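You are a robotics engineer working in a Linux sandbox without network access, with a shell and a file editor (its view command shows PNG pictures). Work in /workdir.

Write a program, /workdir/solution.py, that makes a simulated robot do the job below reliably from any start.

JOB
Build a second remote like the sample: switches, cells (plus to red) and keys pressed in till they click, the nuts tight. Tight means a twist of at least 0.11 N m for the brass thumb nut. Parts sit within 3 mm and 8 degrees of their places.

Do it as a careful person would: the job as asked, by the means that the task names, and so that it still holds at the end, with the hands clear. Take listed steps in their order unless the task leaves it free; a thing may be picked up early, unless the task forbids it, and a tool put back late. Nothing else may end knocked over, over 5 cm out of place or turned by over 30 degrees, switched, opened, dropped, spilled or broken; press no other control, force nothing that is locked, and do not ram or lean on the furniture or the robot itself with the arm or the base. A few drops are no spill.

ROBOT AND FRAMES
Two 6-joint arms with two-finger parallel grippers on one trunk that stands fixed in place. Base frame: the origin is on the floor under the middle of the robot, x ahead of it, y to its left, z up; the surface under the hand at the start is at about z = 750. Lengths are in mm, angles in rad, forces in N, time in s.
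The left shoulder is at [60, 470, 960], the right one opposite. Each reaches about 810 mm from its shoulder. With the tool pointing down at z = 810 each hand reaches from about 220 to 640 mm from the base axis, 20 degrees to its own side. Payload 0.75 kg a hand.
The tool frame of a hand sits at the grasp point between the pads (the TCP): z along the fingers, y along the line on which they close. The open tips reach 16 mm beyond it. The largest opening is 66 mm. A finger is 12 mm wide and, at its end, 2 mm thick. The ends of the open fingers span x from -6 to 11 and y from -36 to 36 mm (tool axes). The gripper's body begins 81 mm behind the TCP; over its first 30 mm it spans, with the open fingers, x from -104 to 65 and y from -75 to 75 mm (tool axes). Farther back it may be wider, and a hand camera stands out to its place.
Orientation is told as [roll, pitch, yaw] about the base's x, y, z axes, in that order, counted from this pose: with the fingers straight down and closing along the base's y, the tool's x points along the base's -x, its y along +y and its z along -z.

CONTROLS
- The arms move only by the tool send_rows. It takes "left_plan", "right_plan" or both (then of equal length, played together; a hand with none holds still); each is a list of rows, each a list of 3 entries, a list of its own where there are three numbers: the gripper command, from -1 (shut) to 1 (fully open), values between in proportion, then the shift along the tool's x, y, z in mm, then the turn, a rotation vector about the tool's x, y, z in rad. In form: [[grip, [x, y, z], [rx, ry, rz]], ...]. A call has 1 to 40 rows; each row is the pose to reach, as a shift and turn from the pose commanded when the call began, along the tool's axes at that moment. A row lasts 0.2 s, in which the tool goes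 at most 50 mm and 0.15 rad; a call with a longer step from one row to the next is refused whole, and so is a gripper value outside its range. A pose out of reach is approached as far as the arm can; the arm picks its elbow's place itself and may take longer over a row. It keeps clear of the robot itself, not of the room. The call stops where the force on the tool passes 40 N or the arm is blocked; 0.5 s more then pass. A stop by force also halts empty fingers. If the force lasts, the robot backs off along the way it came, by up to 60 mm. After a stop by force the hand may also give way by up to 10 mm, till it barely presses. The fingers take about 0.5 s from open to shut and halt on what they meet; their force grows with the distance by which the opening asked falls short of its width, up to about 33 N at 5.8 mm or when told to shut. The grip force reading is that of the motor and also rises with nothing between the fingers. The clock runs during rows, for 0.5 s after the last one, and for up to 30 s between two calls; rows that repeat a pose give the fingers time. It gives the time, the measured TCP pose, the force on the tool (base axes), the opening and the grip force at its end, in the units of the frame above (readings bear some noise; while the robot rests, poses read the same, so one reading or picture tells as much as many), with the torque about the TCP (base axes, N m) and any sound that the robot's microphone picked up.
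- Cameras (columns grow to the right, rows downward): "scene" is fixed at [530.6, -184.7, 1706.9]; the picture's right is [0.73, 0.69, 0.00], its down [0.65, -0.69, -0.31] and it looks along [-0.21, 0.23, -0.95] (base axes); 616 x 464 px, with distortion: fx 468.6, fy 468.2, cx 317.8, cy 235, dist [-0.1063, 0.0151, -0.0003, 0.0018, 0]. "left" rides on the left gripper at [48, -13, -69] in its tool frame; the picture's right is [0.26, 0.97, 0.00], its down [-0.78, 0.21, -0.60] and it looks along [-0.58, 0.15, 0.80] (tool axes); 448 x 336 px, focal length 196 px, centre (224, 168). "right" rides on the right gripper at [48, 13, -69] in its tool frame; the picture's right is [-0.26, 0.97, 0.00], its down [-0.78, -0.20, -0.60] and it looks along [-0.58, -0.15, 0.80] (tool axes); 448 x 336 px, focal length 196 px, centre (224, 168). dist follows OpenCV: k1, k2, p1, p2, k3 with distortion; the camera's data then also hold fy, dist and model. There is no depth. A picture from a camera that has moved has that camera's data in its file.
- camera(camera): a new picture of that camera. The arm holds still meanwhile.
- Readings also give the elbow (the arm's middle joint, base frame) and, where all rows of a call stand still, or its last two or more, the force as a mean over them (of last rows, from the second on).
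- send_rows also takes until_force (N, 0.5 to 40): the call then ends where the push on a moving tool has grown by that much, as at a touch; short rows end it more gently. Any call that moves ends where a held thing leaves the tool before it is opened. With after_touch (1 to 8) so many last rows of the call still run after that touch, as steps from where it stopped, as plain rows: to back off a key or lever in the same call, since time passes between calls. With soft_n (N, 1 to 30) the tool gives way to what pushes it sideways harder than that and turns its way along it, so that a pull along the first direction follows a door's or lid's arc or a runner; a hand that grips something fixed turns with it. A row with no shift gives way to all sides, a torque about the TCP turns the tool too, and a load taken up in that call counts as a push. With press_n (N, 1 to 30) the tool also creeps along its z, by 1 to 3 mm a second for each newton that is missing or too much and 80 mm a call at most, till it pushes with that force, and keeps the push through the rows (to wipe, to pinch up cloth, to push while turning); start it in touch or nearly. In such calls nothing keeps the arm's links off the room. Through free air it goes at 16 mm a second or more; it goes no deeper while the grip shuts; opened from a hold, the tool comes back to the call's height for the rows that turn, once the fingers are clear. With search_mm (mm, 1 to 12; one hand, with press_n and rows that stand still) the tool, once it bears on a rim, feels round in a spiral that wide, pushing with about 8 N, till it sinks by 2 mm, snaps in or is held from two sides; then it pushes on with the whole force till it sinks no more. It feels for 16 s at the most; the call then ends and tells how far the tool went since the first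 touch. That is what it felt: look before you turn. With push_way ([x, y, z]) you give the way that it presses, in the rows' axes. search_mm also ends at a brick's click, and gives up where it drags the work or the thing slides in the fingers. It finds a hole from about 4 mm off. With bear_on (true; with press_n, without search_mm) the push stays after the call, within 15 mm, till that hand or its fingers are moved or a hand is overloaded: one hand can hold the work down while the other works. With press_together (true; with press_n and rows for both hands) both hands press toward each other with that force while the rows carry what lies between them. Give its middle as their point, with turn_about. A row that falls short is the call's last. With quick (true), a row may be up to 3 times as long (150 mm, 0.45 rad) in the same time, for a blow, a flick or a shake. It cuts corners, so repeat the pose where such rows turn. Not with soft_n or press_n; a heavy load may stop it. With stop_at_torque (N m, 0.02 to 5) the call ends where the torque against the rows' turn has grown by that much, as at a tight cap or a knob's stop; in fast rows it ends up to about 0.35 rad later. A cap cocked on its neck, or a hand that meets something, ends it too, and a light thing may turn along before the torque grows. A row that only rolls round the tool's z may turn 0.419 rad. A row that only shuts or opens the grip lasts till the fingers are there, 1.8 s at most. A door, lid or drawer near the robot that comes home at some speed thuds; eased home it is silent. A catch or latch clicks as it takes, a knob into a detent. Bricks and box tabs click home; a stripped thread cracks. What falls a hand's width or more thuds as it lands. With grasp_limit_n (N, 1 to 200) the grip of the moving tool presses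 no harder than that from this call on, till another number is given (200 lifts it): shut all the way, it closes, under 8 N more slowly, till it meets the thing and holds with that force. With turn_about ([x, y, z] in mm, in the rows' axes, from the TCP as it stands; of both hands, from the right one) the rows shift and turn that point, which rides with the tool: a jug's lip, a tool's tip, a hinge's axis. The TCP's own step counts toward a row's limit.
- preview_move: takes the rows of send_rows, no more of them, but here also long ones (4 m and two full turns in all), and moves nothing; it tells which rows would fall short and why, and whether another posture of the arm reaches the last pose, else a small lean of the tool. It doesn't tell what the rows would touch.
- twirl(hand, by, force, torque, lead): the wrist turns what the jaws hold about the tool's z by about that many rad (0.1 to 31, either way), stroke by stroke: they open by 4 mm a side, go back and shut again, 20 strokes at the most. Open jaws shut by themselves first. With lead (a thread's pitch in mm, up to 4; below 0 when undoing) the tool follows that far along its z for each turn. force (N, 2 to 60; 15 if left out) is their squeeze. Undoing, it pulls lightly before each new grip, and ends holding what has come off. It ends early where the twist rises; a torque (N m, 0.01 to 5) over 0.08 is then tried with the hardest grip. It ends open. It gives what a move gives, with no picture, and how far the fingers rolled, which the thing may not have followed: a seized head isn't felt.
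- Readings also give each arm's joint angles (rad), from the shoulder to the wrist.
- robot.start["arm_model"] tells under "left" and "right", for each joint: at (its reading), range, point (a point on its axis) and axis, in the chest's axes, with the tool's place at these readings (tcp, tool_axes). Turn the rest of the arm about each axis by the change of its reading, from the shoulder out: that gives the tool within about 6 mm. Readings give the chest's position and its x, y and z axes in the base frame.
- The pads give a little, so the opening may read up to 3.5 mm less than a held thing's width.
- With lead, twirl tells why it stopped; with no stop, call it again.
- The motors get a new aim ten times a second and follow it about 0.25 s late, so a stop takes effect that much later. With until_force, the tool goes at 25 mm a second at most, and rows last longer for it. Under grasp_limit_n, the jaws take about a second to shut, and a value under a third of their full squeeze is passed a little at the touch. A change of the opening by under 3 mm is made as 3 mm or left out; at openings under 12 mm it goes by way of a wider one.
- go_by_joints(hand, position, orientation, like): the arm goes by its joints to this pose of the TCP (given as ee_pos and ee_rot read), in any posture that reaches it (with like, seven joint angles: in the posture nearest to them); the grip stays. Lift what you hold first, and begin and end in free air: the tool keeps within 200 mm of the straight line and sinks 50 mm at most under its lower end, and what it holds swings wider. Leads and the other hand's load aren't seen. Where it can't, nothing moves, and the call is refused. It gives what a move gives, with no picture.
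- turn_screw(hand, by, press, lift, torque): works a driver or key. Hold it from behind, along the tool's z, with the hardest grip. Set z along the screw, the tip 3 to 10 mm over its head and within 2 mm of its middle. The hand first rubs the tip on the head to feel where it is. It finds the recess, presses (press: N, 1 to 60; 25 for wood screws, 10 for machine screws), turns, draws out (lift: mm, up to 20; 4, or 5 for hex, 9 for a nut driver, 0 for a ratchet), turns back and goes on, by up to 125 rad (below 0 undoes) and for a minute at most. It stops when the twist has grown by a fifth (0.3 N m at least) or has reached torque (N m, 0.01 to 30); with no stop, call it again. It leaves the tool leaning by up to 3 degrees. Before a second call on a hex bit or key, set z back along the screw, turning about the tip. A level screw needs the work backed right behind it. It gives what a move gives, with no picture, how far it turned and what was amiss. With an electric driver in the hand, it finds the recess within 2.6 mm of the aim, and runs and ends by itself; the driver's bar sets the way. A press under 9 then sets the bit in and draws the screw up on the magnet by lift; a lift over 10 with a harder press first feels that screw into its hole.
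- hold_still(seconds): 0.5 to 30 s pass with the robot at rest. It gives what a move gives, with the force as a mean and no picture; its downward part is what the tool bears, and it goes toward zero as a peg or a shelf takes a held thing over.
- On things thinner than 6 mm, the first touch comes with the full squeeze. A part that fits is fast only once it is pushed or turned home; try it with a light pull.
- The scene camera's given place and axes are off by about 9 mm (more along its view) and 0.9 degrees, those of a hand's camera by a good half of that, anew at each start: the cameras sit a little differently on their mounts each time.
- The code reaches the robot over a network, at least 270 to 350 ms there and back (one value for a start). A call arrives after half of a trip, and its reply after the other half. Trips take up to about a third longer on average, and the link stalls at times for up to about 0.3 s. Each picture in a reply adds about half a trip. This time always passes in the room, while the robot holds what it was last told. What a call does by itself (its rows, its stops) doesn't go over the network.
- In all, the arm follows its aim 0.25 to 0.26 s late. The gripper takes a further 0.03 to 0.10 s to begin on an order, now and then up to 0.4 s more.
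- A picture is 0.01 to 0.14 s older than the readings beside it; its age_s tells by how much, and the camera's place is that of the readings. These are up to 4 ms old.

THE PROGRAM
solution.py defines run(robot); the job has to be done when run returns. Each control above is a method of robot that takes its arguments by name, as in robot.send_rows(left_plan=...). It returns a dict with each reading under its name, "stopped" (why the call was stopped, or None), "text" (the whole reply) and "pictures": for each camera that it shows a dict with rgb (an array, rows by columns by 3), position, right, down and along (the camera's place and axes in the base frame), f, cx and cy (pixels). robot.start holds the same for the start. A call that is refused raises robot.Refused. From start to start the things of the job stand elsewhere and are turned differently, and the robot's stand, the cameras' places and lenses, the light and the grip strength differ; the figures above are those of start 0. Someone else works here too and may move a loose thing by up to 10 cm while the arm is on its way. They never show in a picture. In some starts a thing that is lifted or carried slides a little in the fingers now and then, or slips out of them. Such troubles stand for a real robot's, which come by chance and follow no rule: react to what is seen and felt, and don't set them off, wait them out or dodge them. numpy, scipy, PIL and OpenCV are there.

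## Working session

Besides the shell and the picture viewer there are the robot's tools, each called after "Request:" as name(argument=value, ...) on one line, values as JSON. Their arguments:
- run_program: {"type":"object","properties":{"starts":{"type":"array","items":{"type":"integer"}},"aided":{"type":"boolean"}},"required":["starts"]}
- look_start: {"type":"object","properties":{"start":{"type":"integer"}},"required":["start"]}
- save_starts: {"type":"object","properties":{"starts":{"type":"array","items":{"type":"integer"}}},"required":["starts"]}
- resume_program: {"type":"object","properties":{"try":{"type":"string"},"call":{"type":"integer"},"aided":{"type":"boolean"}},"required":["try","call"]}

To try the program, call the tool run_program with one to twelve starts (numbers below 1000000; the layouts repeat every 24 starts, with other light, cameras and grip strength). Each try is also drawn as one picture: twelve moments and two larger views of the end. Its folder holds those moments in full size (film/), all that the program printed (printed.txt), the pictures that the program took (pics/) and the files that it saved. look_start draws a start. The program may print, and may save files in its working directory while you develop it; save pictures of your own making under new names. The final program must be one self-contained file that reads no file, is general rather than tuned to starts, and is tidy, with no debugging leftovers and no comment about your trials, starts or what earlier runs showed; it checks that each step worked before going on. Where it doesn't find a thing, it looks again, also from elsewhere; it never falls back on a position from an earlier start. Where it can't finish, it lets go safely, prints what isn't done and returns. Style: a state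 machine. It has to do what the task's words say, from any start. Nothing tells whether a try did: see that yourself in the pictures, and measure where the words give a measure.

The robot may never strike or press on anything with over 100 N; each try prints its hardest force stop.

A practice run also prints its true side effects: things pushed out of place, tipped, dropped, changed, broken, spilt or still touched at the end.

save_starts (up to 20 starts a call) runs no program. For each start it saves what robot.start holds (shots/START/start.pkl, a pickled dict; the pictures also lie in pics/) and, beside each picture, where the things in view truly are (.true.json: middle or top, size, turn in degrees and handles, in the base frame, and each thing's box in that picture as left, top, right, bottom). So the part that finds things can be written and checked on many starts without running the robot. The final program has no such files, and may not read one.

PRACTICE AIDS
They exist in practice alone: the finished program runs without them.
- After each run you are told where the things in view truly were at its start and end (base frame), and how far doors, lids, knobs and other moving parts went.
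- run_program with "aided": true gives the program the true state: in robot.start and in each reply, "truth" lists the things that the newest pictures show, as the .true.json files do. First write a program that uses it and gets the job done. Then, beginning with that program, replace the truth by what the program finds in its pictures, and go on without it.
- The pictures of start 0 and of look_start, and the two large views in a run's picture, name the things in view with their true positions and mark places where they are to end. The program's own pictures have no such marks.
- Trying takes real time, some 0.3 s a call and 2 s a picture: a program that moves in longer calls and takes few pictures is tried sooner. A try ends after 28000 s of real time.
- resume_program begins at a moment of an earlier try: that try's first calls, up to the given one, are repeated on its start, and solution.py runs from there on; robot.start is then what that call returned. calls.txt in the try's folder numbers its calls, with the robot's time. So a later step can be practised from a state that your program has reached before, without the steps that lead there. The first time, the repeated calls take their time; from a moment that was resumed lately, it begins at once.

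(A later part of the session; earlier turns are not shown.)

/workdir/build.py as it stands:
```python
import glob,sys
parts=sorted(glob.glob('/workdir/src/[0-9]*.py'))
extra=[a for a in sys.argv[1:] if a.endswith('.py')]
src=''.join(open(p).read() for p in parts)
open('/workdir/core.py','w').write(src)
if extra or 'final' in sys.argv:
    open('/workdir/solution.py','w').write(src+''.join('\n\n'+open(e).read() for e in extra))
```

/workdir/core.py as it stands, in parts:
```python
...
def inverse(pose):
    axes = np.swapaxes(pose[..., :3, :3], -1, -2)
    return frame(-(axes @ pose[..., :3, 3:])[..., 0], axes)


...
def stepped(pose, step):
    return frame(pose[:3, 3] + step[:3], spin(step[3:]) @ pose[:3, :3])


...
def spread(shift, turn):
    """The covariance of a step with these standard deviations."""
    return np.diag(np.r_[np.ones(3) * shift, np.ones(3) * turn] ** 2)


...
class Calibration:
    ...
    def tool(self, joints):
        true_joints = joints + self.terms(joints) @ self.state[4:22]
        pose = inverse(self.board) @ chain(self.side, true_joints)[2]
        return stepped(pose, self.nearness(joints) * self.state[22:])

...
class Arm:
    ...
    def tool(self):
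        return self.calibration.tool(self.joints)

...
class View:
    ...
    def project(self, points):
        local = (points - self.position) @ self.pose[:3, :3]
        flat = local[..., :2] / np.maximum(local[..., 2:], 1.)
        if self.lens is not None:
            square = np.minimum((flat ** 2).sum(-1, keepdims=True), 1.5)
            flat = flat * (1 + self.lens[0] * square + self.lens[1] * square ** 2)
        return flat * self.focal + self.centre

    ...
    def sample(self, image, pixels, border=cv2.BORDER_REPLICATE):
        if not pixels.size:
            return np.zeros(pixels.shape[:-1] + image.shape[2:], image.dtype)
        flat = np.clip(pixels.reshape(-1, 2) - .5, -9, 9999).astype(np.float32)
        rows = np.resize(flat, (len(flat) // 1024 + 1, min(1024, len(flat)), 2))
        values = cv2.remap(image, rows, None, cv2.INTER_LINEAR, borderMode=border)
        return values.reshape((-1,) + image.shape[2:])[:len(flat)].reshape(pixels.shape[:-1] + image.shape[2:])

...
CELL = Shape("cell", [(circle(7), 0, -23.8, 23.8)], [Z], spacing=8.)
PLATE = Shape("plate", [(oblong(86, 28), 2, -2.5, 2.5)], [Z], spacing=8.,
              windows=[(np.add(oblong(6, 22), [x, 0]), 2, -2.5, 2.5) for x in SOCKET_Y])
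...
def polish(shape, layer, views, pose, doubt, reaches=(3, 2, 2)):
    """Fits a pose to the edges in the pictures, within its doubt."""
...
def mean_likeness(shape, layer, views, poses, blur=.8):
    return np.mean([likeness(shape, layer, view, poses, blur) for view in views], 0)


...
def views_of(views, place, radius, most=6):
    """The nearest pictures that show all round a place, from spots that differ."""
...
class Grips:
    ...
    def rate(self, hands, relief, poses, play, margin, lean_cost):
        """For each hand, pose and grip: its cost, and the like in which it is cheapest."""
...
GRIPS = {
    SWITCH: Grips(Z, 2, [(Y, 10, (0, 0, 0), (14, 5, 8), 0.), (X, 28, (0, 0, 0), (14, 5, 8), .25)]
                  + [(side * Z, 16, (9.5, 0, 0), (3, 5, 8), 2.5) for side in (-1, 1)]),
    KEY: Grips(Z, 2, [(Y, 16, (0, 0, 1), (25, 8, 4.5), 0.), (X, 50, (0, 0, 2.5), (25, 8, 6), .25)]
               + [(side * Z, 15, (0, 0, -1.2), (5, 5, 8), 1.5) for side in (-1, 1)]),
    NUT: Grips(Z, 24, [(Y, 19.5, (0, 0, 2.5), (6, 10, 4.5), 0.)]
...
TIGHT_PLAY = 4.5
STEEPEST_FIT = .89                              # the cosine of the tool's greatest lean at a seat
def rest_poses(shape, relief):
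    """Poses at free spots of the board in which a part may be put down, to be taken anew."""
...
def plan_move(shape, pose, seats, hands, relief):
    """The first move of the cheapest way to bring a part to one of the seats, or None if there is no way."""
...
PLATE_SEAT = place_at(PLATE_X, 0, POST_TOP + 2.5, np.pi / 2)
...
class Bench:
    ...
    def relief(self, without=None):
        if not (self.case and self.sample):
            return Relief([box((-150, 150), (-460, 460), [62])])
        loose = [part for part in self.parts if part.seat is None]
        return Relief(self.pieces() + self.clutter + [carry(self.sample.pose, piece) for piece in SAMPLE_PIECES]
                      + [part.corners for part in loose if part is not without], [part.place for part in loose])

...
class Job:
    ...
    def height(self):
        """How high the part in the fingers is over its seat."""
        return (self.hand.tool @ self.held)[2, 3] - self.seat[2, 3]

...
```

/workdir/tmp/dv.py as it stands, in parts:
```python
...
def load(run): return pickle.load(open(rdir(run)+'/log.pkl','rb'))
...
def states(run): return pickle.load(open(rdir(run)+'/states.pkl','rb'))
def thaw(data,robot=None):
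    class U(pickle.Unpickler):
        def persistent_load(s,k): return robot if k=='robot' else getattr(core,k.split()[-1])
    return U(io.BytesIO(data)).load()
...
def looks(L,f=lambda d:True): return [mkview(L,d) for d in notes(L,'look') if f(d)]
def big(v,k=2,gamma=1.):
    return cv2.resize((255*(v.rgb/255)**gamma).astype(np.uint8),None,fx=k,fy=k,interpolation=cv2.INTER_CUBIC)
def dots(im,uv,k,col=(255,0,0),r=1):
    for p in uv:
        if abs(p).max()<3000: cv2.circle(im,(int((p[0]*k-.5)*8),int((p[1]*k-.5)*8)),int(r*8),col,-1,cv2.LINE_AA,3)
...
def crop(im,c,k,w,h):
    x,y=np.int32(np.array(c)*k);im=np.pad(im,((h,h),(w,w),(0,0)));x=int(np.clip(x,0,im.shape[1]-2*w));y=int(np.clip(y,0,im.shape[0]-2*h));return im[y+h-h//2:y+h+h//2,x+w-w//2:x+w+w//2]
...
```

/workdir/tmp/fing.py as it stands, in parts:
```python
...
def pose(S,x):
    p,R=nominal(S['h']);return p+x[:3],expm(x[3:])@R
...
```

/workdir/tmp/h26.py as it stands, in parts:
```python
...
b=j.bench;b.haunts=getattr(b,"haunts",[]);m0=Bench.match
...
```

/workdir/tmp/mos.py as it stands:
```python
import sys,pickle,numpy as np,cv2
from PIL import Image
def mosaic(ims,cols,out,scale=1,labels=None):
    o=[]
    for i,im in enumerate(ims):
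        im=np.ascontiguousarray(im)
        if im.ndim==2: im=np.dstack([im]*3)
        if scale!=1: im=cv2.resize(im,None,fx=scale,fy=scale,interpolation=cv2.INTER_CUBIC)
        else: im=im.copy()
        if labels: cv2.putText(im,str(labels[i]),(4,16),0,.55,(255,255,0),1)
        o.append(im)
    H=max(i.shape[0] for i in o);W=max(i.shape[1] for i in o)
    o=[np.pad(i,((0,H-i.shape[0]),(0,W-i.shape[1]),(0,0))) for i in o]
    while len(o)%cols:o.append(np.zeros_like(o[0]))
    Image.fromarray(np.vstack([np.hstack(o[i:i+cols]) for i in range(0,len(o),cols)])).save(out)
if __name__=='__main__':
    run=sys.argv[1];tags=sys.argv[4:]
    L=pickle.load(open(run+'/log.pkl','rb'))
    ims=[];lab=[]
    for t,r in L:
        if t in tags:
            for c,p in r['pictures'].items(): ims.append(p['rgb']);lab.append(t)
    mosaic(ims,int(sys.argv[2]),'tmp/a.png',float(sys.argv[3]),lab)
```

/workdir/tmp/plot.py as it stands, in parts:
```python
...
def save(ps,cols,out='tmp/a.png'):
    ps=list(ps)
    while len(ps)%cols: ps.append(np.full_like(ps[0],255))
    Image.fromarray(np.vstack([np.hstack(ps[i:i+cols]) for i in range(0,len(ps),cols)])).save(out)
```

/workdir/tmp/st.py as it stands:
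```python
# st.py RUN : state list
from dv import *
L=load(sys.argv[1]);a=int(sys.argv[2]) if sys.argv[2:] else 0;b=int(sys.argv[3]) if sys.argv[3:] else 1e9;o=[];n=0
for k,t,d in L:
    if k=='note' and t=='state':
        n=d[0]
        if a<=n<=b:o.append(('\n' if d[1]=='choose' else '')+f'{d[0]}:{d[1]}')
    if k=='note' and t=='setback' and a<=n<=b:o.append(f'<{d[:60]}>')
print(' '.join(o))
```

```bash
cd /workdir; cat runs/023_start116/printed.txt | head -30; cat tmp/dv.py; cat tmp/h26.py; cd tmp; python3 st.py 023_start116 | tail -40
```

```text
[465] choose: no switch is in sight that a hand can take and fit
[529] choose: no switch is in sight that a hand can take and fit
[594] choose: no switch is in sight that a hand can take and fit
[656] choose: no switch is in sight that a hand can take and fit
[720] choose: no switch is in sight that a hand can take and fit
[785] choose: no switch is in sight that a hand can take and fit
[849] choose: no switch is in sight that a hand can take and fit
[912] choose: no switch is in sight that a hand can take and fit
[979] choose: no switch is in sight that a hand can take and fit
[1041] choose: no switch is in sight that a hand can take and fit
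[1105] choose: no switch is in sight that a hand can take and fit
[1171] choose: no switch is in sight that a hand can take and fit
import sys,pickle,glob,time,io;sys.path.insert(0,'/workdir');sys.path.insert(0,'/workdir/tmp')
from core import *
import core
from mos import mosaic
np.set_printoptions(precision=2,suppress=True,linewidth=200)
SHAPES={s.name:s for s in(SWITCH,KEY,NUT,CELL,PLATE)}
def rdir(run): return sorted(glob.glob(f'/workdir/runs/{run}*'))[0] if not glob.glob(f'/workdir/runs/{run}') else f'/workdir/runs/{run}'
def load(run): return pickle.load(open(rdir(run)+'/log.pkl','rb'))
def notes(L,tag): return [d for k,t,d in L if k=='note' and t==tag]
class Dummy:
    def __init__(s,L): s.start=L[0][2]
def states(run): return pickle.load(open(rdir(run)+'/states.pkl','rb'))
def thaw(data,robot=None):
    class U(pickle.Unpickler):
        def persistent_load(s,k): return robot if k=='robot' else getattr(core,k.split()[-1])
    return U(io.BytesIO(data)).load()
def pic(L,idx,hand):
    p=L[idx][2]['pictures'][hand]; return dict(p,rgb=cv2.imdecode(p['rgb'],1))
def mkview(L,d):
    v=View(pic(L,d['idx'],d['hand']),d['mount'])
    for piece,side in itertools.product(FINGER,(-1,1)): v.cover(on_finger(piece,side,d['opening']))
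    v.pose=d['pose'];balance(v);v.d=d;v.tool=v.pose@inverse(d['mount']);v.board_marks,v.case_marks=d['marks'];return v
def looks(L,f=lambda d:True): return [mkview(L,d) for d in notes(L,'look') if f(d)]
def big(v,k=2,gamma=1.):
    return cv2.resize((255*(v.rgb/255)**gamma).astype(np.uint8),None,fx=k,fy=k,interpolation=cv2.INTER_CUBIC)
def dots(im,uv,k,col=(255,0,0),r=1):
    for p in uv:
        if abs(p).max()<3000: cv2.circle(im,(int((p[0]*k-.5)*8),int((p[1]*k-.5)*8)),int(r*8),col,-1,cv2.LINE_AA,3)
def draw_shape(im,v,shape,P,k,col=(255,0,255)):
    o,c=facing(shape,v,P[None]);p=v.project(carry(P,shape.points));dots(im,p[(o[0]!=0)|(c[0]>.3)],k,col)
def draw_case(im,v,case,k):
    P=[box((x-14,x+14),(y-5,y+5),[SOCKET_RIM]) for x in SOCKET_X for y in SOCKET_Y]+[np.array([[PLATE_X,y,STUD_TOP] for y in POST_Y])]
    for p in P:
        p=carry(case,p)
        if ((p-v.position)@v.pose[:3,2]).min()>10: dots(im,v.project(p),k,(255,0,0))
def crop(im,c,k,w,h):
    x,y=np.int32(np.array(c)*k);im=np.pad(im,((h,h),(w,w),(0,0)));x=int(np.clip(x,0,im.shape[1]-2*w));y=int(np.clip(y,0,im.shape[0]-2*h));return im[y+h-h//2:y+h+h//2,x+w-w//2:x+w+w//2]
def origin(L):
    T=L[0][2].get('truth')
    return np.array([t['centre'] for t in T if 'plate' in t['name']][0])+[-60,220,-11] if T else None
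from dv import *
# h26.py RUN n : redo take_stock of the survey that starts at call n (or the first after n)
run=sys.argv[1];L=load(run);S=states(run)
i=next(i for i,s in enumerate(S) if s[1]=='survey' and s[0]>=int(sys.argv[2]));j=thaw(S[i][2]);V=looks(L,lambda d:S[i][0]<d['n']<=S[i+1][0] and d['tag']=='survey');print(S[i][0],len(V))
b=j.bench;b.haunts=getattr(b,"haunts",[]);m0=Bench.match
def m(s,shape,colour,views,place,span):
    r=m0(s,shape,colour,views,place,span)
    if shape.name in sys.argv[3:]: print(colour,shape.name,place.round(),len(views),'->',r[0].place.round(),r[0].pose[2,:3].round(1),round(r[1],2))
    return r
Bench.match=m;t=time.time()
b.take_stock(V,[(s,c) for s,c,_ in j.todo] if j.todo else KINDS,None);print(time.time()-t,Counter((p.shape.name,p.colour) for p in b.parts if p.seat is None))
M=Mosaic(V,terrain);im=np.uint8(np.clip(M.colours*220,0,255)*M.seen[...,None]);g=np.repeat(np.uint8(M.mask('pale green')*255)[...,None],3,2)
from PIL import Image
Image.fromarray(cv2.resize(np.vstack([im,g]),None,fx=2,fy=2)).save('tmp/a.png')
import resource;print(resource.getrusage(0).ru_maxrss/1e3)
0:set_up 20:survey 
87:choose 87:inspect 91:take 98:put_down 105:inspect 109:take 118:bring 120:aim 126:insert 128:press 129:release 132:record 
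132:choose 132:inspect 136:take 144:put_down 151:inspect 155:take 161:bring 163:aim 170:insert 172:press 174:release 177:record 
177:choose 177:inspect 181:take 187:put_down 194:inspect 198:take 204:put_down 211:inspect 215:take 225:bring 227:aim 231:insert 233:press 235:release 238:record 
238:choose 238:inspect 244:take 250:put_down 257:inspect 261:take 268:put_down 275:inspect 279:take 286:bring 288:aim 291:insert 294:aim 297:insert 299:press 300:release 303:record 
303:choose 303:inspect 307:take 313:put_down 320:inspect 324:take 331:bring 333:aim 338:insert 340:press 342:release 345:record 
345:choose 345:inspect 353:take 359:put_down 366:inspect 370:take 376:put_down 383:inspect 387:take 396:bring 398:aim 401:insert 403:press 404:release 407:record 
407:choose 407:inspect 411:take 418:put_down 425:inspect 429:take 435:put_down 442:inspect 446:take 455:bring 457:aim 459:insert 461:press 462:release 465:record 
465:choose <choose: no switch is in sight that a hand can take and fit> 465:recover 467:survey 
529:choose <choose: no switch is in sight that a hand can take and fit> 529:recover 529:survey 
594:choose <choose: no switch is in sight that a hand can take and fit> 594:recover 594:survey 
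656:choose <choose: no switch is in sight that a hand can take and fit> 656:recover 656:survey 
720:choose <choose: no switch is in sight that a hand can take and fit> 720:recover 720:survey 
785:choose <choose: no switch is in sight that a hand can take and fit> 785:recover 785:survey 
849:choose <choose: no switch is in sight that a hand can take and fit> 849:recover 849:survey 
912:choose <choose: no switch is in sight that a hand can take and fit> 912:recover 912:survey 
979:choose <choose: no switch is in sight that a hand can take and fit> 979:recover 979:survey 
1041:choose <choose: no switch is in sight that a hand can take and fit> 1041:recover 1041:survey 
1105:choose <choose: no switch is in sight that a hand can take and fit> 1105:recover 1105:survey 
1171:choose <choose: no switch is in sight that a hand can take and fit> 1171:recover
```

```bash
cd /workdir; ls runs/023_start116 runs/023_start116/film | head -40; cat runs/023_start106/printed.txt | head -30
```

```text
runs/023_start116:
calls.txt
film
film.png
log.pkl
pics
printed.txt
solution.py
states.pkl

runs/023_start116/film:
00_0s.png
01_57s.png
02_131s.png
03_240s.png
04_387s.png
05_602s.png
06_977s.png
07_1206s.png
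08_1485s.png
09_1828s.png
10_2254s.png
11_2667s.png
[271] inspect: the black switch is not where it was
[550] choose: the left arm was stopped in row 7 (left hand): the held thing left the tool; the commanded pose is now the measured one
[623] poke: the cell does not click in
[664] poke: the cell does not click in
[683] bring: the case is not where it was
[771] poke: the cell does not click in
[873] choose: no plate is in sight that a hand can take and fit
[933] choose: no plate is in sight that a hand can take and fit
[995] choose: no plate is in sight that a hand can take and fit
[1058] choose: no plate is in sight that a hand can take and fit
[1120] choose: no plate is in sight that a hand can take and fit
[1186] choose: no plate is in sight that a hand can take and fit
```

```bash
cd /workdir/tmp; python3 ../build.py >/dev/null; cat > h33.py <<'E'
from dv import *
run=sys.argv[1];L=load(run);S=states(run)
i=next(i for i,s in enumerate(S) if s[1]=='choose' and s[0]>=int(sys.argv[2]));j=thaw(S[i][2]);b=j.bench
print('case',b.case.pose[:3,3],np.degrees(np.arctan2(b.case.pose[1,0],b.case.pose[0,0])))
for p in b.parts:
    if p.seat is None: print(p.shape.name,p.colour,p.place,p.pose[2,:3])
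print('todo',[(s.name,seat[:2,3]) for s,c,seat in j.todo][:3])
E
python3 h33.py 023_start116 465; python3 h33.py 023_start116 1105; python3 h33.py 023_start106 873;  python3 h33.py 023_start106 1120
```

```text
case [5.74 1.78 0.  ] 0.1851416048668076
key blue [ 126.5  -353.41   -0.97] [ 0.  1. -0.]
nut brass [ -98.13 -397.57    7.  ] [-0. -0.  1.]
nut brass [ -22.28 -430.13    0.59] [-0.67  0.74 -0.  ]
key green [  -5.61 -289.28    8.49] [-0.  0.  1.]
cell orange [  17.24 -364.5     7.  ] [-0.  0.  1.]
cell orange [  64.23 -363.31    6.98] [0. 0. 1.]
plate pale green [  60.21 -219.81   11.03] [0. 0. 1.]
key red [ -53.61 -232.06    8.48] [0. 0. 1.]
key black [-88.07 -62.66   8.49] [-0.  0.  1.]
switch black [-107.77  335.18   -4.01] [ 0.  1. -0.]
todo [('switch', array([ -0.75, -51.  ])), ('cell', array([-39. ,  34.9])), ('cell', array([-39. , -33.1]))]
case [5.74 1.78 0.  ] 0.1851416048668076
key blue [ 126.5  -353.41   -0.97] [ 0.  1. -0.]
nut brass [ -98.13 -397.57    7.  ] [-0. -0.  1.]
nut brass [ -22.28 -430.13    0.59] [-0.67  0.74 -0.  ]
key green [  -5.61 -289.28    8.49] [-0.  0.  1.]
cell orange [  17.24 -364.5     7.  ] [-0.  0.  1.]
cell orange [  64.23 -363.31    6.98] [0. 0. 1.]
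plate pale green [  60.21 -219.81   11.03] [0. 0. 1.]
key red [ -53.61 -232.06    8.48] [0. 0. 1.]
key black [-88.07 -62.66   8.49] [-0.  0.  1.]
switch black [-107.77  335.18   -4.01] [ 0.  1. -0.]
todo [('switch', array([ -0.75, -51.  ])), ('cell', array([-39. ,  34.9])), ('cell', array([-39. , -33.1]))]
case [-8.41 21.89  0.  ] 19.185175141577457
key blue [ -53.76 -411.06    8.51] [ 0. -0.  1.]
nut brass [  50.2  -433.74   -1.99] [-0.  0.  1.]
nut brass [ -98.03 -346.63    6.99] [0. 0. 1.]
key green [-100.69  -99.23    8.51] [ 0. -0.  1.]
plate pale green [  60.24 -219.77   11.03] [0. 0. 1.]
key red [ -37.79 -135.7     8.48] [-0.  0.  1.]
todo [('plate', array([16.,  0.])), ('key', array([16., 51.])), ('key', array([16., 17.]))]
case [-8.41 21.89  0.  ] 19.185175141577457
key blue [ -53.76 -411.06    8.51] [ 0. -0.  1.]
nut brass [  50.2  -433.74   -1.99] [-0.  0.  1.]
nut brass [ -98.03 -346.63    6.99] [0. 0. 1.]
key green [-100.69  -99.23    8.51] [ 0. -0.  1.]
plate pale green [  60.24 -219.77   11.03] [0. 0. 1.]
key red [ -37.79 -135.7     8.48] [-0.  0.  1.]
key black [68.97 20.39  8.49] [ 0.  0. -1.]
todo [('plate', array([16.,  0.])), ('key', array([16., 51.])), ('key', array([16., 17.]))]
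```

```bash
cd /workdir/tmp; cat > h34.py <<'E'
from dv import *
# h34.py RUN a b x y z : crops of the survey views round a place
run=sys.argv[1];L=load(run);a,b=int(sys.argv[2]),int(sys.argv[3]);V=looks(L,lambda d:a<d['n']<=b);ims=[]
for s in sys.argv[4:]:
    p=np.array(eval(s),float)
    for v in views_of(V,p,15)[:6]:
        im=big(v,3,.7);c=v.project(p[None])[0];dots(im,[c],3,(255,0,255),2);ims.append(crop(im,c,3,300,260))
from PIL import Image
while len(ims)%4: ims.append(ims[0]*0)
Image.fromarray(np.vstack([np.hstack(ims[i:i+4]) for i in range(0,len(ims),4)])).save('a.png')
E
python3 h34.py 023_start116 20 87 "(-107.8,335,-4)" "(120,-13,0)"; python3 h26.py 023_start116 20 switch | head -30; python3 h34.py 023_start116 20 87 "(-107.8,335,-4)" "(120,-13,0)"
```

```text
20 31
black switch [-110.  270.   -1.] 6 -> [-111.  272.    3.] [0.5 0.9 0.1] 1.0
black switch [-102.  -62.    3.] 6 -> [-98. -59.  10.] [-0.2  1.  -0.1] 0.43
black switch [116. 194.  -2.] 6 -> [122. 188.  -4.] [-0.  1.  0.] 0.88
black switch [88. 32.  6.] 6 -> [88. 33.  5.] [-0.  1.  0.] 1.19
black switch [116.  72.  -2.] 6 -> [117.  77.   1.] [-0.2  1.  -0.2] 0.78
black switch [116. -88.  -2.] 6 -> [125. -88.  -4.] [ 0. -1.  0.] 0.98
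black switch [ 26. 170.   6.] 6 -> [ 27. 168.   5.] [-0.  1. -0.] 1.48
black switch [-66.   4.   6.] 6 -> [-70.   3.   5.] [-0.  1.  0.] 1.55
black switch [116. -22.  -2.] 6 -> [120. -13.   2.] [-0.2  0.  -1. ] 0.48
black switch [-108.  344.    0.] 5 -> [-108.  335.   -4.] [ 0.  1. -0.] 0.55
black switch [ 146. -370.   -2.] 5 -> [ 141. -359.   -1.] [ 0.  0. -1.] 0.5
black switch [-110.  -80.   -1.] 6 -> [-108.  -90.   -4.] [-0. -1. -0.] 0.51
black switch [-106.  248.    1.] 6 -> [-110.  247.    1.] [ 0.1 -0.6 -0.8] 0.43
black switch [-108.   22.    0.] 5 -> [-107.   23.   -4.] [ 0. -1. -0.] 0.48
28.921727180480957 Counter({('switch', 'black'): 8, ('nut', 'brass'): 2, ('cell', 'orange'): 2, ('key', 'blue'): 1, ('key', 'green'): 1, ('plate', 'pale green'): 1, ('key', 'red'): 1, ('key', 'black'): 1})Traceback (most recent call last):
  File "/workdir/tmp/h26.py", line 14, in <module>
    Image.fromarray(cv2.resize(np.vstack([im,g]),None,fx=2,fy=2)).save('tmp/a.png')
    ~~~~~~~~~~~~~~~~~~~~~~~~~~~~~~~~~~~~~~~~~~~~~~~~~~~~~~~~~~~~~~~~~~^^^^^^^^^^^^^
    fp = builtins.open(filename, "w+b")
FileNotFoundError: [Errno 2] No such file or directory: 'tmp/a.png'
```

View /workdir/tmp/a.png

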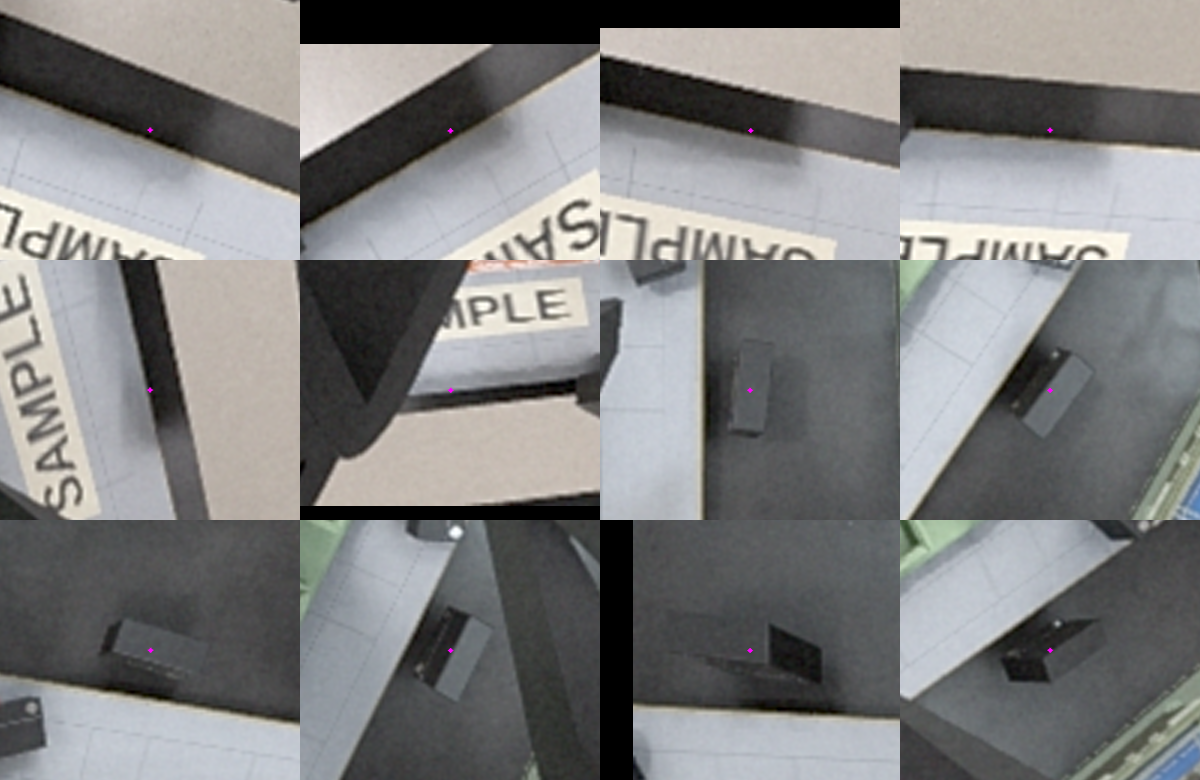

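```bash
cd /workdir/tmp; sed -i "s#save('tmp/a.png')#save('/workdir/tmp/a.png')#" h26.py; cat > h35.py <<'E'
from dv import *
run=sys.argv[1];L=load(run);S=states(run)
i=next(i for i,s in enumerate(S) if s[1]=='choose' and s[0]>=int(sys.argv[2]));j=thaw(S[i][2]);b=j.bench
part=next(p for p in b.parts if p.shape is PLATE);grips=GRIPS[PLATE];relief=b.relief(part)
for name,case in (('now',b.case.pose),('first',j.home)):
    print(name,case[:3,3])
    seats=(case@PLATE_SEAT)[None]
    wide,_=grips.rate(j.hands,relief,part.pose[None],grips.play,2,2.);tight,_=grips.rate(j.hands,relief,part.pose[None],TIGHT_PLAY,1,2.)
    b.case.pose=case;relief=b.relief(part)
    fit,_=grips.rate(j.hands,relief,seats,TIGHT_PLAY,0,12.);fit[...,np.abs(grips.tools[:,2,2])<STEEPEST_FIT]=np.inf
    print('take',np.isfinite(wide).sum((1,2)),np.isfinite(tight).sum((1,2)),'fit',np.isfinite(fit).sum((1,2)),fit.min((1,2)))
    rests=rest_poses(PLATE,relief);print('rests',rests[:,:2,3])
    r,_=grips.rate(j.hands,relief,rests,grips.play,3,2.);print(np.isfinite(r).sum(2))
    p=plan_move(PLATE,part.pose,seats,j.hands,relief);print(p and (p.hand.name,p.seat))
print([c[:,:2].mean(0).round() for c in b.clutter], b.sample.pose[:3,3])
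E
python3 h35.py 023_start106 873
```

```text
now [-8.41 21.89  0.  ]
take [  0 281] [  0 282] fit [235   0] [0.01  inf]
rests [[ -40. -260.]
 [  80.  120.]]
[[ 0 59]
 [70  0]]
None
first [-6.4 18.6  0. ]
take [  0 281] [  0 282] fit [230   0] [0.01  inf]
rests [[ -40. -260.]
 [  80.  120.]]
[[ 0 59]
 [70  0]]
None
[array([   7., -364.]), array([  26., -365.]), array([  74., -365.]), array([  55., -365.]), array([  60., -253.]), array([  60., -187.])] [ 11.15 321.83   0.  ]
```

```bash
cd /workdir/tmp; cat h32.py; python3 h32.py 023; cat sh.py; cat calls.py
```

```text
from dv import *
for run in sorted(glob.glob(f'/workdir/runs/{sys.argv[1]}*')):
    run=run.split('/')[-1];S=states(run)
    for i,(n,st,d) in enumerate(S[:-4]):
        if st=='tilt_in':
            j=thaw(S[i+1][2]);P=inverse(j.bench.case.pose@j.seat)@j.hand.tool@j.held;W=j.hand.tool@j.held
            j0=thaw(d);P0=inverse(j0.bench.case.pose)@j0.hand.tool@j0.held
            end=next((m for m in range(i+1,len(S)) if S[m][1] in('record','recover')),-1)
            P1=inverse(j.bench.case.pose)@W
            print(run[9:],n,j.hand.name[0],'raised','PLUS ' if W[2,0]>0 else 'minus','%.2f'%W[2,0],'dy %.1f dx %.1f'%(P1[1,3]-j.seat[1,3],P1[0,3]-j.seat[0,3]),'h %.1f'%j.height(),S[end][1])
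102 552 r raised minus -0.13 dy -3.6 dx 0.3 h 9.7 recover
102 582 l raised minus -0.13 dy -5.2 dx 0.2 h 6.7 record
102 634 l raised minus -0.13 dy -4.7 dx 0.3 h 6.3 record
105 547 r raised minus -0.14 dy -4.0 dx 0.8 h 8.5 recover
105 579 l raised minus -0.13 dy -5.2 dx -0.1 h 5.8 record
105 632 l raised minus -0.14 dy -4.8 dx -0.1 h 5.5 record
106 607 l raised PLUS  0.13 dy 3.2 dx 0.0 h 7.4 recover
106 647 l raised PLUS  0.13 dy 4.1 dx -0.7 h 6.2 recover
106 752 l raised PLUS  0.14 dy 3.9 dx -0.5 h 6.6 recover
106 792 l raised PLUS  0.13 dy 4.0 dx 0.2 h 8.0 record
106 861 l raised minus -0.13 dy -5.4 dx 0.1 h 6.6 record
108 509 l raised PLUS  0.13 dy 4.2 dx -1.4 h 3.5 record
108 568 l raised PLUS  0.13 dy 4.4 dx -0.8 h 5.7 record
112 564 l raised minus -0.13 dy -5.7 dx 1.4 h 6.5 record
112 619 l raised PLUS  0.13 dy 5.3 dx -0.3 h 6.9 record
113 523 r raised minus -0.14 dy -3.9 dx -0.5 h 6.8 recover
113 566 r raised minus -0.13 dy -4.9 dx -0.4 h 6.9 recover
113 609 r raised minus -0.14 dy -3.8 dx 0.1 h 6.6 recover
113 648 r raised minus -0.14 dy -4.3 dx -1.0 h 6.3 recover
113 693 r raised minus -0.14 dy -3.0 dx 0.1 h 8.4 recover
113 722 l raised PLUS  0.14 dy 3.1 dx -0.7 h 8.0 record
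113 783 l raised minus -0.12 dy -6.7 dx 1.3 h 7.2 record
99 515 l raised PLUS  0.13 dy 3.7 dx -1.1 h 4.8 record
99 572 l raised PLUS  0.13 dy 3.0 dx 0.6 h 6.4 record
# sh.py RUN k cols a b [crop] [nodraw] : looks between calls a and b
from dv import *
L=load(sys.argv[1]);k=float(sys.argv[2]);cols=int(sys.argv[3]);a,b=int(sys.argv[4]),int(sys.argv[5]);ims=[];lab=[]
opt=sys.argv[6:];tags=[o for o in opt if o not in('nodraw',) and not o.isdigit()];cr=[int(o) for o in opt if o.isdigit()]
for v in looks(L,lambda d:a<=d['n']<=b and (not tags or d['tag'] in tags)):
    im=big(v,k,.75);d=v.d
    P=d['part'] and (v.tool@d['held'] if d['held'] is not None else d['part'][2])
    if 'nodraw' not in opt:
        if d['case'] is not None: draw_case(im,v,d['case'],k)
        if d['part']: draw_shape(im,v,SHAPES[d['part'][0]],P,k)
    if cr and d['part']: im=crop(im,v.project(P[:3,3]),k,cr[0],cr[-1])
    ims.append(im);lab.append(f"{d['n']} {d['tag']} {d['hand'][0]} {d['marks'][0]} {d['marks'][1]}")
mosaic(ims,cols,'tmp/a.png',labels=lab)
from dv import *
# calls.py RUN a b : replies of calls a..b
L=load(sys.argv[1]);n=0;a,b=int(sys.argv[2]),int(sys.argv[3]);S=states(sys.argv[1])
j=thaw([s for s in S if s[0]<=a][-1][2]);h=j.hand;k=h.name
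for e in L[1:]:
    if e[0]=='note':
        if a<=n<=b and e[1] in('state','setback'): print('   ',e[2])
        continue
    n+=1
    if a<=n<=b and e[0]!='camera':
        r=e[2];h.take_in(r);rows=e[1].get(k+'_plan',[])
        print(n,len(rows),'tip',carry(h.tool,[TIP])[0],'open %.1f grip %.0f'%(h.opening,r[k+'_grasp_force']),'asked',rows and round((rows[-1][0]+1)*33,1),'F',h.force,'tw %.2f'%h.twist,r.get('heard',''),r['stopped'] or '')
```

```bash
cd /workdir; python3 tmp/st.py 023_start113 515 600; python3 tmp/calls.py 023_start113 518 536; python3 tmp/sh.py 023_start113 3 3 518 536 500 420
```

```text
518:bring 520:aim 523:tilt_in 524:release 527:poke <poke: the cell does not click in> 543:recover 545:inspect 549:take 560:bring 562:aim 566:tilt_in 567:release 570:poke <poke: the cell does not click in> 583:recover 585:inspect 591:take
518 7 tip [  17.36 -364.77   27.07] open 12.6 grip 33 asked 0.0 F [ 0.7  0.2 -0.4] tw -0.03  
    (518, 'bring')
519 17 tip [-33.88 -32.87  56.73] open 12.6 grip 34 asked 0.0 F [-3.5 -3.8 -0.5] tw -0.03  
    (520, 'aim')
521 8 tip [-30.97 -34.04  29.61] open 12.6 grip 33 asked 0.0 F [ 1.9  4.2 -0.2] tw 0.01  
523 4 tip [-30.45 -32.94  30.78] open 12.6 grip 34 asked 0.0 F [-3.  -4.5 -1.1] tw 0.01  
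    (523, 'tilt_in')
524 19 tip [-31.3  -36.59  20.96] open 12.6 grip 33 asked 0.0 F [ 3.22  5.91 -0.59] tw 0.01  
    (524, 'release')
525 1 tip [-30.57 -36.24  21.96] open 12.6 grip 33 asked 0.0 F [-2.9 -3.1 -0.5] tw 0.01  
526 2 tip [-30.37 -35.64  22.75] open 18.6 grip 0 asked 18.5 F [1.34 2.06 0.37] tw 0.03  
527 8 tip [-30.13 -34.17  48.04] open 18.6 grip 0 asked 18.5 F [2.5 4.7 0.7] tw -0.02  
    (527, 'poke')
529 21 tip [-31.56 -35.27  38.04] open 12.6 grip 0 asked 13.0 F [-2.5 -4.7 -1. ] tw -0.02  
531 6 tip [-30.74 -34.73  31.02] open 12.4 grip 0 asked 13.0 F [-1.3 -3.5  2.5] tw 0.00  
532 4 tip [-29.74 -34.32  32.92] open 12.6 grip 0 asked 13.0 F [-2.5 -3.  -0.2] tw 0.00  
533 4 tip [-29.95 -34.32  30.72] open 12.4 grip 0 asked 13.0 F [2.6 3.8 4.9] tw 0.03  
534 4 tip [-29.91 -34.44  30.82] open 12.6 grip 0 asked 13.0 F [-2.6 -2.6  2.4] tw 0.01  
535 4 tip [-30.34 -34.82  30.62] open 12.4 grip 0 asked 13.0 F [3.2 4.2 6. ] tw -0.01  
536 7 tip [-29.9  -34.02  30.32] open 12.0 grip 0 asked 13.0 F [-0.68 -2.14 16.4 ] tw 0.06  
```

View /workdir/tmp/a.png

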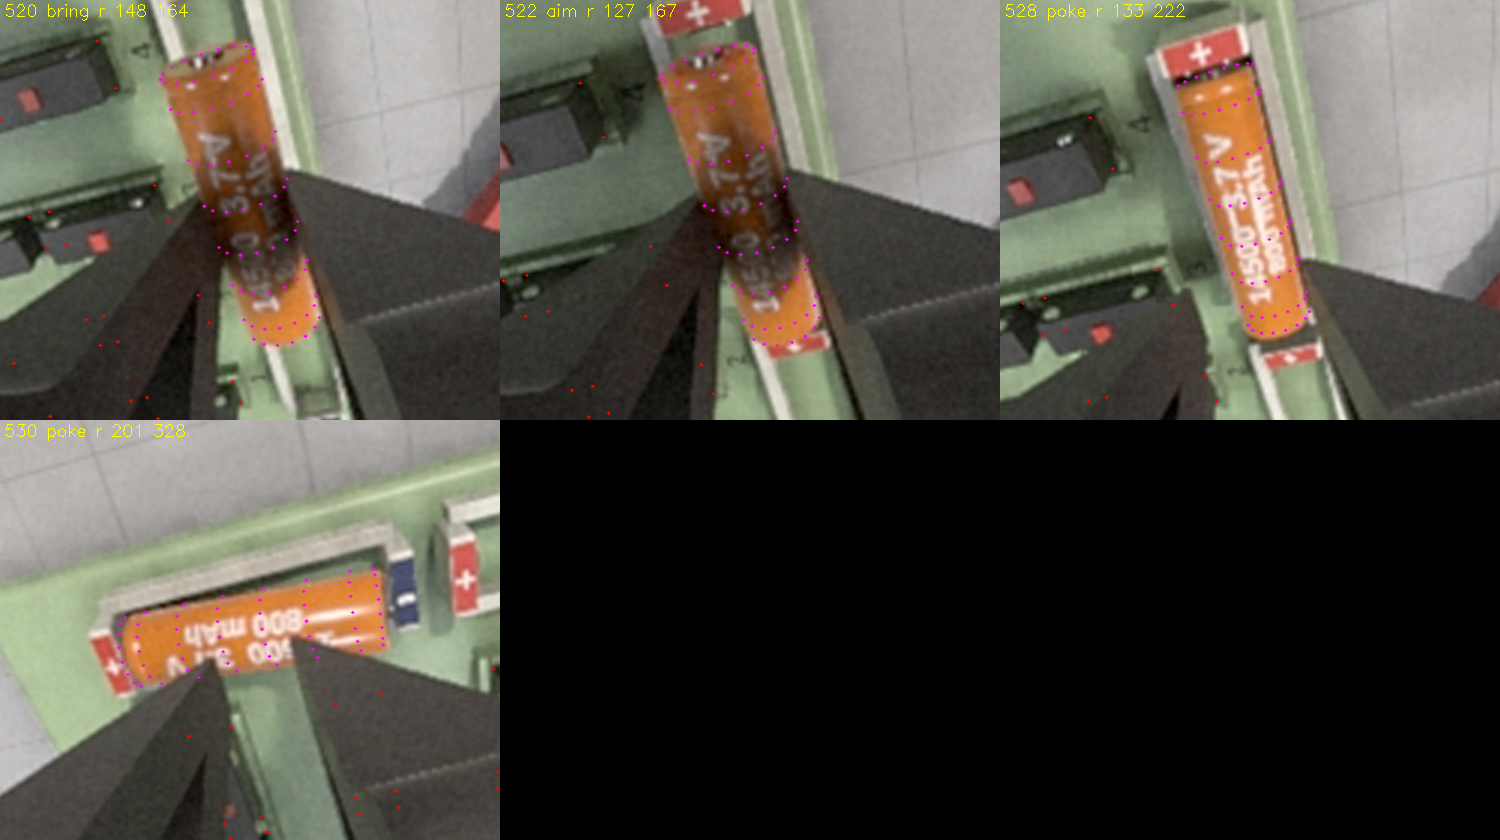

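```bash
cd /workdir/tmp; cat > h36.py <<'E'
from dv import *
for run in sorted(glob.glob(f'/workdir/runs/{sys.argv[1]}*')):
    run=run.split('/')[-1];S=states(run);L=load(run)
    for i,(n,st,d) in enumerate(S[:-4]):
        if st=='tilt_in' and S[i+2][1]=='poke':
            j=thaw(S[i+1][2]);c0=j.bench.case.pose;W=j.hand.tool@j.held;P1=inverse(c0)@W
            V=looks(L,lambda d:S[i+2][0]<d['n']<=S[i+3][0]);case=V[-1].d['case']
            best=None
            for t in (-.25,-.12,0,.12,.25):
              for z in (2,5,8):
                p=stepped(case@j.seat,np.r_[0,0,z,t*np.cross((case@j.seat)[:3,0],Z)])
                p=polish(CELL,'orange',V,p,spread(3,.15),(6,4,3,2));s=mean_likeness(CELL,'orange',V,p[None])[0]
                if best is None or s>best[0]: best=s,p
            Q=inverse(case)@best[1];T=j.hand.tool
            print(run[9:],n,j.hand.name[0],'tilt %.2f dy %.1f h %.1f'%(W[2,0],P1[1,3]-j.seat[1,3],j.height()),'| after tilt %.2f dy %.1f dx %.1f h %.1f like %.2f'%(Q[2,0],Q[1,3]-j.seat[1,3],Q[0,3]-j.seat[0,3],Q[2,3]-j.seat[2,3],best[0]),'case moved',(inverse(c0)@case)[:2,3].round(1),'cam y %.1f lean %.2f'%(T[1,0],T[1,2]),S[i+3][1],flush=True)
E
python3 h36.py 023
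```

```text
102 582 l tilt -0.13 dy -5.2 h 6.7 | after tilt -0.14 dy 0.6 dx -0.3 h 6.4 like 0.61 case moved [-0.2 -5. ] cam y 1.0 lean 0.12 record
102 634 l tilt -0.13 dy -4.7 h 6.3 | after tilt -0.12 dy -0.1 dx -0.7 h 8.6 like 0.60 case moved [ 0.7 -4.2] cam y 1.0 lean 0.13 record
105 579 l tilt -0.13 dy -5.2 h 5.8 | after tilt -0.20 dy 0.6 dx -0.2 h 6.4 like 0.64 case moved [-0.6 -4.7] cam y 1.0 lean 0.13 record
105 632 l tilt -0.14 dy -4.8 h 5.5 | after tilt -0.22 dy 0.4 dx -0.3 h 7.3 like 0.63 case moved [ 0.2 -3.8] cam y 1.0 lean 0.14 record
106 607 l tilt 0.13 dy 3.2 h 7.4 | after tilt -0.14 dy 0.8 dx 0.2 h 5.1 like 0.59 case moved [0.6 3.7] cam y 1.0 lean 0.13 recover
106 647 l tilt 0.13 dy 4.1 h 6.2 | after tilt 0.14 dy 0.6 dx -1.0 h 7.5 like 0.71 case moved [-1.   7.7] cam y 1.0 lean -0.13 recover
106 752 l tilt 0.14 dy 3.9 h 6.6 | after tilt 0.32 dy 0.8 dx -1.0 h 8.0 like 0.78 case moved [0.2 3. ] cam y 0.9 lean -0.13 recover
106 792 l tilt 0.13 dy 4.0 h 8.0 | after tilt 0.17 dy 0.4 dx -0.4 h 7.5 like 0.76 case moved [-0.  3.] cam y 0.9 lean -0.12 record
106 861 l tilt -0.13 dy -5.4 h 6.6 | after tilt -0.15 dy 0.9 dx 0.2 h 6.6 like 0.59 case moved [ 0.6 -4.8] cam y 0.9 lean 0.12 record
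108 509 l tilt 0.13 dy 4.2 h 3.5 | after tilt 0.24 dy -0.2 dx -1.5 h 8.6 like 0.80 case moved [-0.6  3.7] cam y 1.0 lean -0.02 record
108 568 l tilt 0.13 dy 4.4 h 5.7 | after tilt 0.24 dy 0.0 dx -1.5 h 9.2 like 0.81 case moved [-0.9  4.5] cam y 1.0 lean -0.04 record
112 564 l tilt -0.13 dy -5.7 h 6.5 | after tilt -0.26 dy -1.2 dx 0.3 h 6.7 like 0.72 case moved [ 1.4 -4.6] cam y -1.0 lean 0.04 record
112 619 l tilt 0.13 dy 5.3 h 6.9 | after tilt 0.27 dy 0.5 dx -0.9 h 9.2 like 0.81 case moved [-0.   4.6] cam y 1.0 lean -0.05 record
113 523 r tilt -0.14 dy -3.9 h 6.8 | after tilt -0.21 dy -0.2 dx -0.9 h 8.0 like 0.71 case moved [-0.2 -2.3] cam y -1.0 lean 0.13 recover
113 566 r tilt -0.13 dy -4.9 h 6.9 | after tilt -0.22 dy -0.1 dx -0.9 h 7.6 like 0.71 case moved [-0.8 -4.3] cam y -1.0 lean 0.13 recover
113 609 r tilt -0.14 dy -3.8 h 6.6 | after tilt -0.24 dy -0.4 dx -0.7 h 7.9 like 0.73 case moved [ 0.1 -2.8] cam y -1.0 lean 0.14 recover
113 648 r tilt -0.14 dy -4.3 h 6.3 | after tilt -0.14 dy 0.0 dx 0.2 h 6.9 like 0.62 case moved [-1.1 -2.7] cam y -1.0 lean 0.14 recover
113 722 l tilt 0.14 dy 3.1 h 8.0 | after tilt 0.14 dy -0.3 dx -0.4 h 7.3 like 0.74 case moved [0.1 2.1] cam y 1.0 lean -0.14 record
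113 783 l tilt -0.12 dy -6.7 h 7.2 | after tilt -0.14 dy -0.9 dx -0.4 h 8.1 like 0.66 case moved [ 1.6 -6. ] cam y 1.0 lean 0.12 record
99 515 l tilt 0.13 dy 3.7 h 4.8 | after tilt 0.17 dy 0.1 dx -1.2 h 8.1 like 0.86 case moved [-0.6  4.3] cam y 1.0 lean -0.04 record
99 572 l tilt 0.13 dy 3.0 h 6.4 | after tilt 0.17 dy -0.1 dx -0.8 h 9.4 like 0.87 case moved [0.6 2.3] cam y 1.0 lean -0.04 record
```

```bash
cd /workdir; python3 tmp/h30.py 023 cell all | head -60; python3 tmp/sh.py 023_start102 4 2 582 640 poke nodraw 700 480
```

```text
102 552 r lean 0.00 w14 9.7/-1 -> recover NOSNAP
102 582 l lean 0.01 w14 6.7/2 rel 6.8/-0 6.8/-0 POKE 26.9/6 24.4/5* -> record 
102 634 l lean 0.00 w14 6.3/2 rel 6.4/-0 6.4/-0 POKE 25.5/6* -> record 
105 547 r lean 0.00 w14 8.5/-2 -> recover NOSNAP
105 579 l lean 0.00 w14 5.8/2 rel 6.0/-1 6.1/-1 POKE 24.6/6* -> record 
105 632 l lean 0.00 w14 5.5/3 rel 5.7/-1 5.8/-1 POKE 25.9/6 23.2/12* -> record 
106 607 l lean 0.26 w14 7.4/10 rel 7.5/1 7.6/-0 POKE 29.5/9 28.8/9 28.3/16 28.2/23 28.0/28 27.6/33 28.5/6 -> recover NOSNAP
106 647 l lean 0.00 w14 6.2/3 rel 6.4/-2 6.7/-1 POKE 29.1/10 29.1/11 28.8/17 28.7/20 28.5/26 28.1/29 -> recover NOSNAP
106 752 l lean 0.00 w14 6.6/2 rel 7.1/-2 7.4/-0 POKE 30.8/15 30.7/15 30.8/15 30.5/23 30.4/27 29.7/30 -> recover NOSNAP
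106 792 l lean 0.01 w14 8.0/1 rel 8.0/-1 8.4/-1 POKE 28.2/6 26.3/6 23.7/16* -> record 
106 861 l lean 0.00 w14 6.6/2 rel 6.7/-0 6.7/-1 POKE 26.6/6 25.0/5* -> record 
108 509 l lean 0.11 w14 3.5/4 rel 3.5/0 3.5/-1 POKE 23.4/6* -> record 
108 568 l lean 0.09 w14 5.7/2 rel 5.6/0 5.6/-1 POKE 26.6/6 24.7/6* -> record 
112 564 l lean 0.08 w14 6.5/2 rel 6.6/0 6.5/-0 POKE 26.7/6 23.2/17* -> record 
112 619 l lean 0.09 w14 6.9/3 rel 6.8/-0 6.8/-0 POKE 25.0/5* -> record 
113 523 r lean 0.00 w14 6.8/-1 rel 7.8/-0 8.6/0 POKE 30.5/16 30.6/15 30.6/18 30.5/24 30.4/31 30.3/33 -> recover NOSNAP
113 566 r lean 0.00 w14 6.9/-0 rel 6.8/0 6.7/0 POKE 31.0/12 30.8/15 30.8/17 30.6/24 30.6/29 30.5/33 -> recover NOSNAP
113 609 r lean 0.00 w14 6.6/4 rel 7.3/-1 7.6/-0 POKE 31.1/17 31.1/13 31.1/15 30.5/24 30.4/29 30.3/32 -> recover NOSNAP
113 648 r lean 0.00 w14 6.3/4 rel 6.4/-0 6.5/-1 POKE 30.9/17 30.9/16 31.0/15 30.7/21 30.6/29 30.5/35 -> recover NOSNAP
113 693 r lean 0.00 w14 8.4/0 -> recover NOSNAP
113 722 l lean 0.00 w14 8.0/0 rel 7.9/-1 8.1/-1 POKE 27.8/6 23.5/15* -> record 
113 783 l lean 0.00 w14 7.2/2 rel 7.1/-1 7.3/-1 POKE 23.3/14* -> record 
99 515 l lean 0.09 w14 4.8/3 rel 5.3/-2 5.5/-1 POKE 25.4/6* -> record 
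99 572 l lean 0.09 w14 6.4/3 rel 7.2/0 7.4/-0 POKE 25.4/6* -> record 
```

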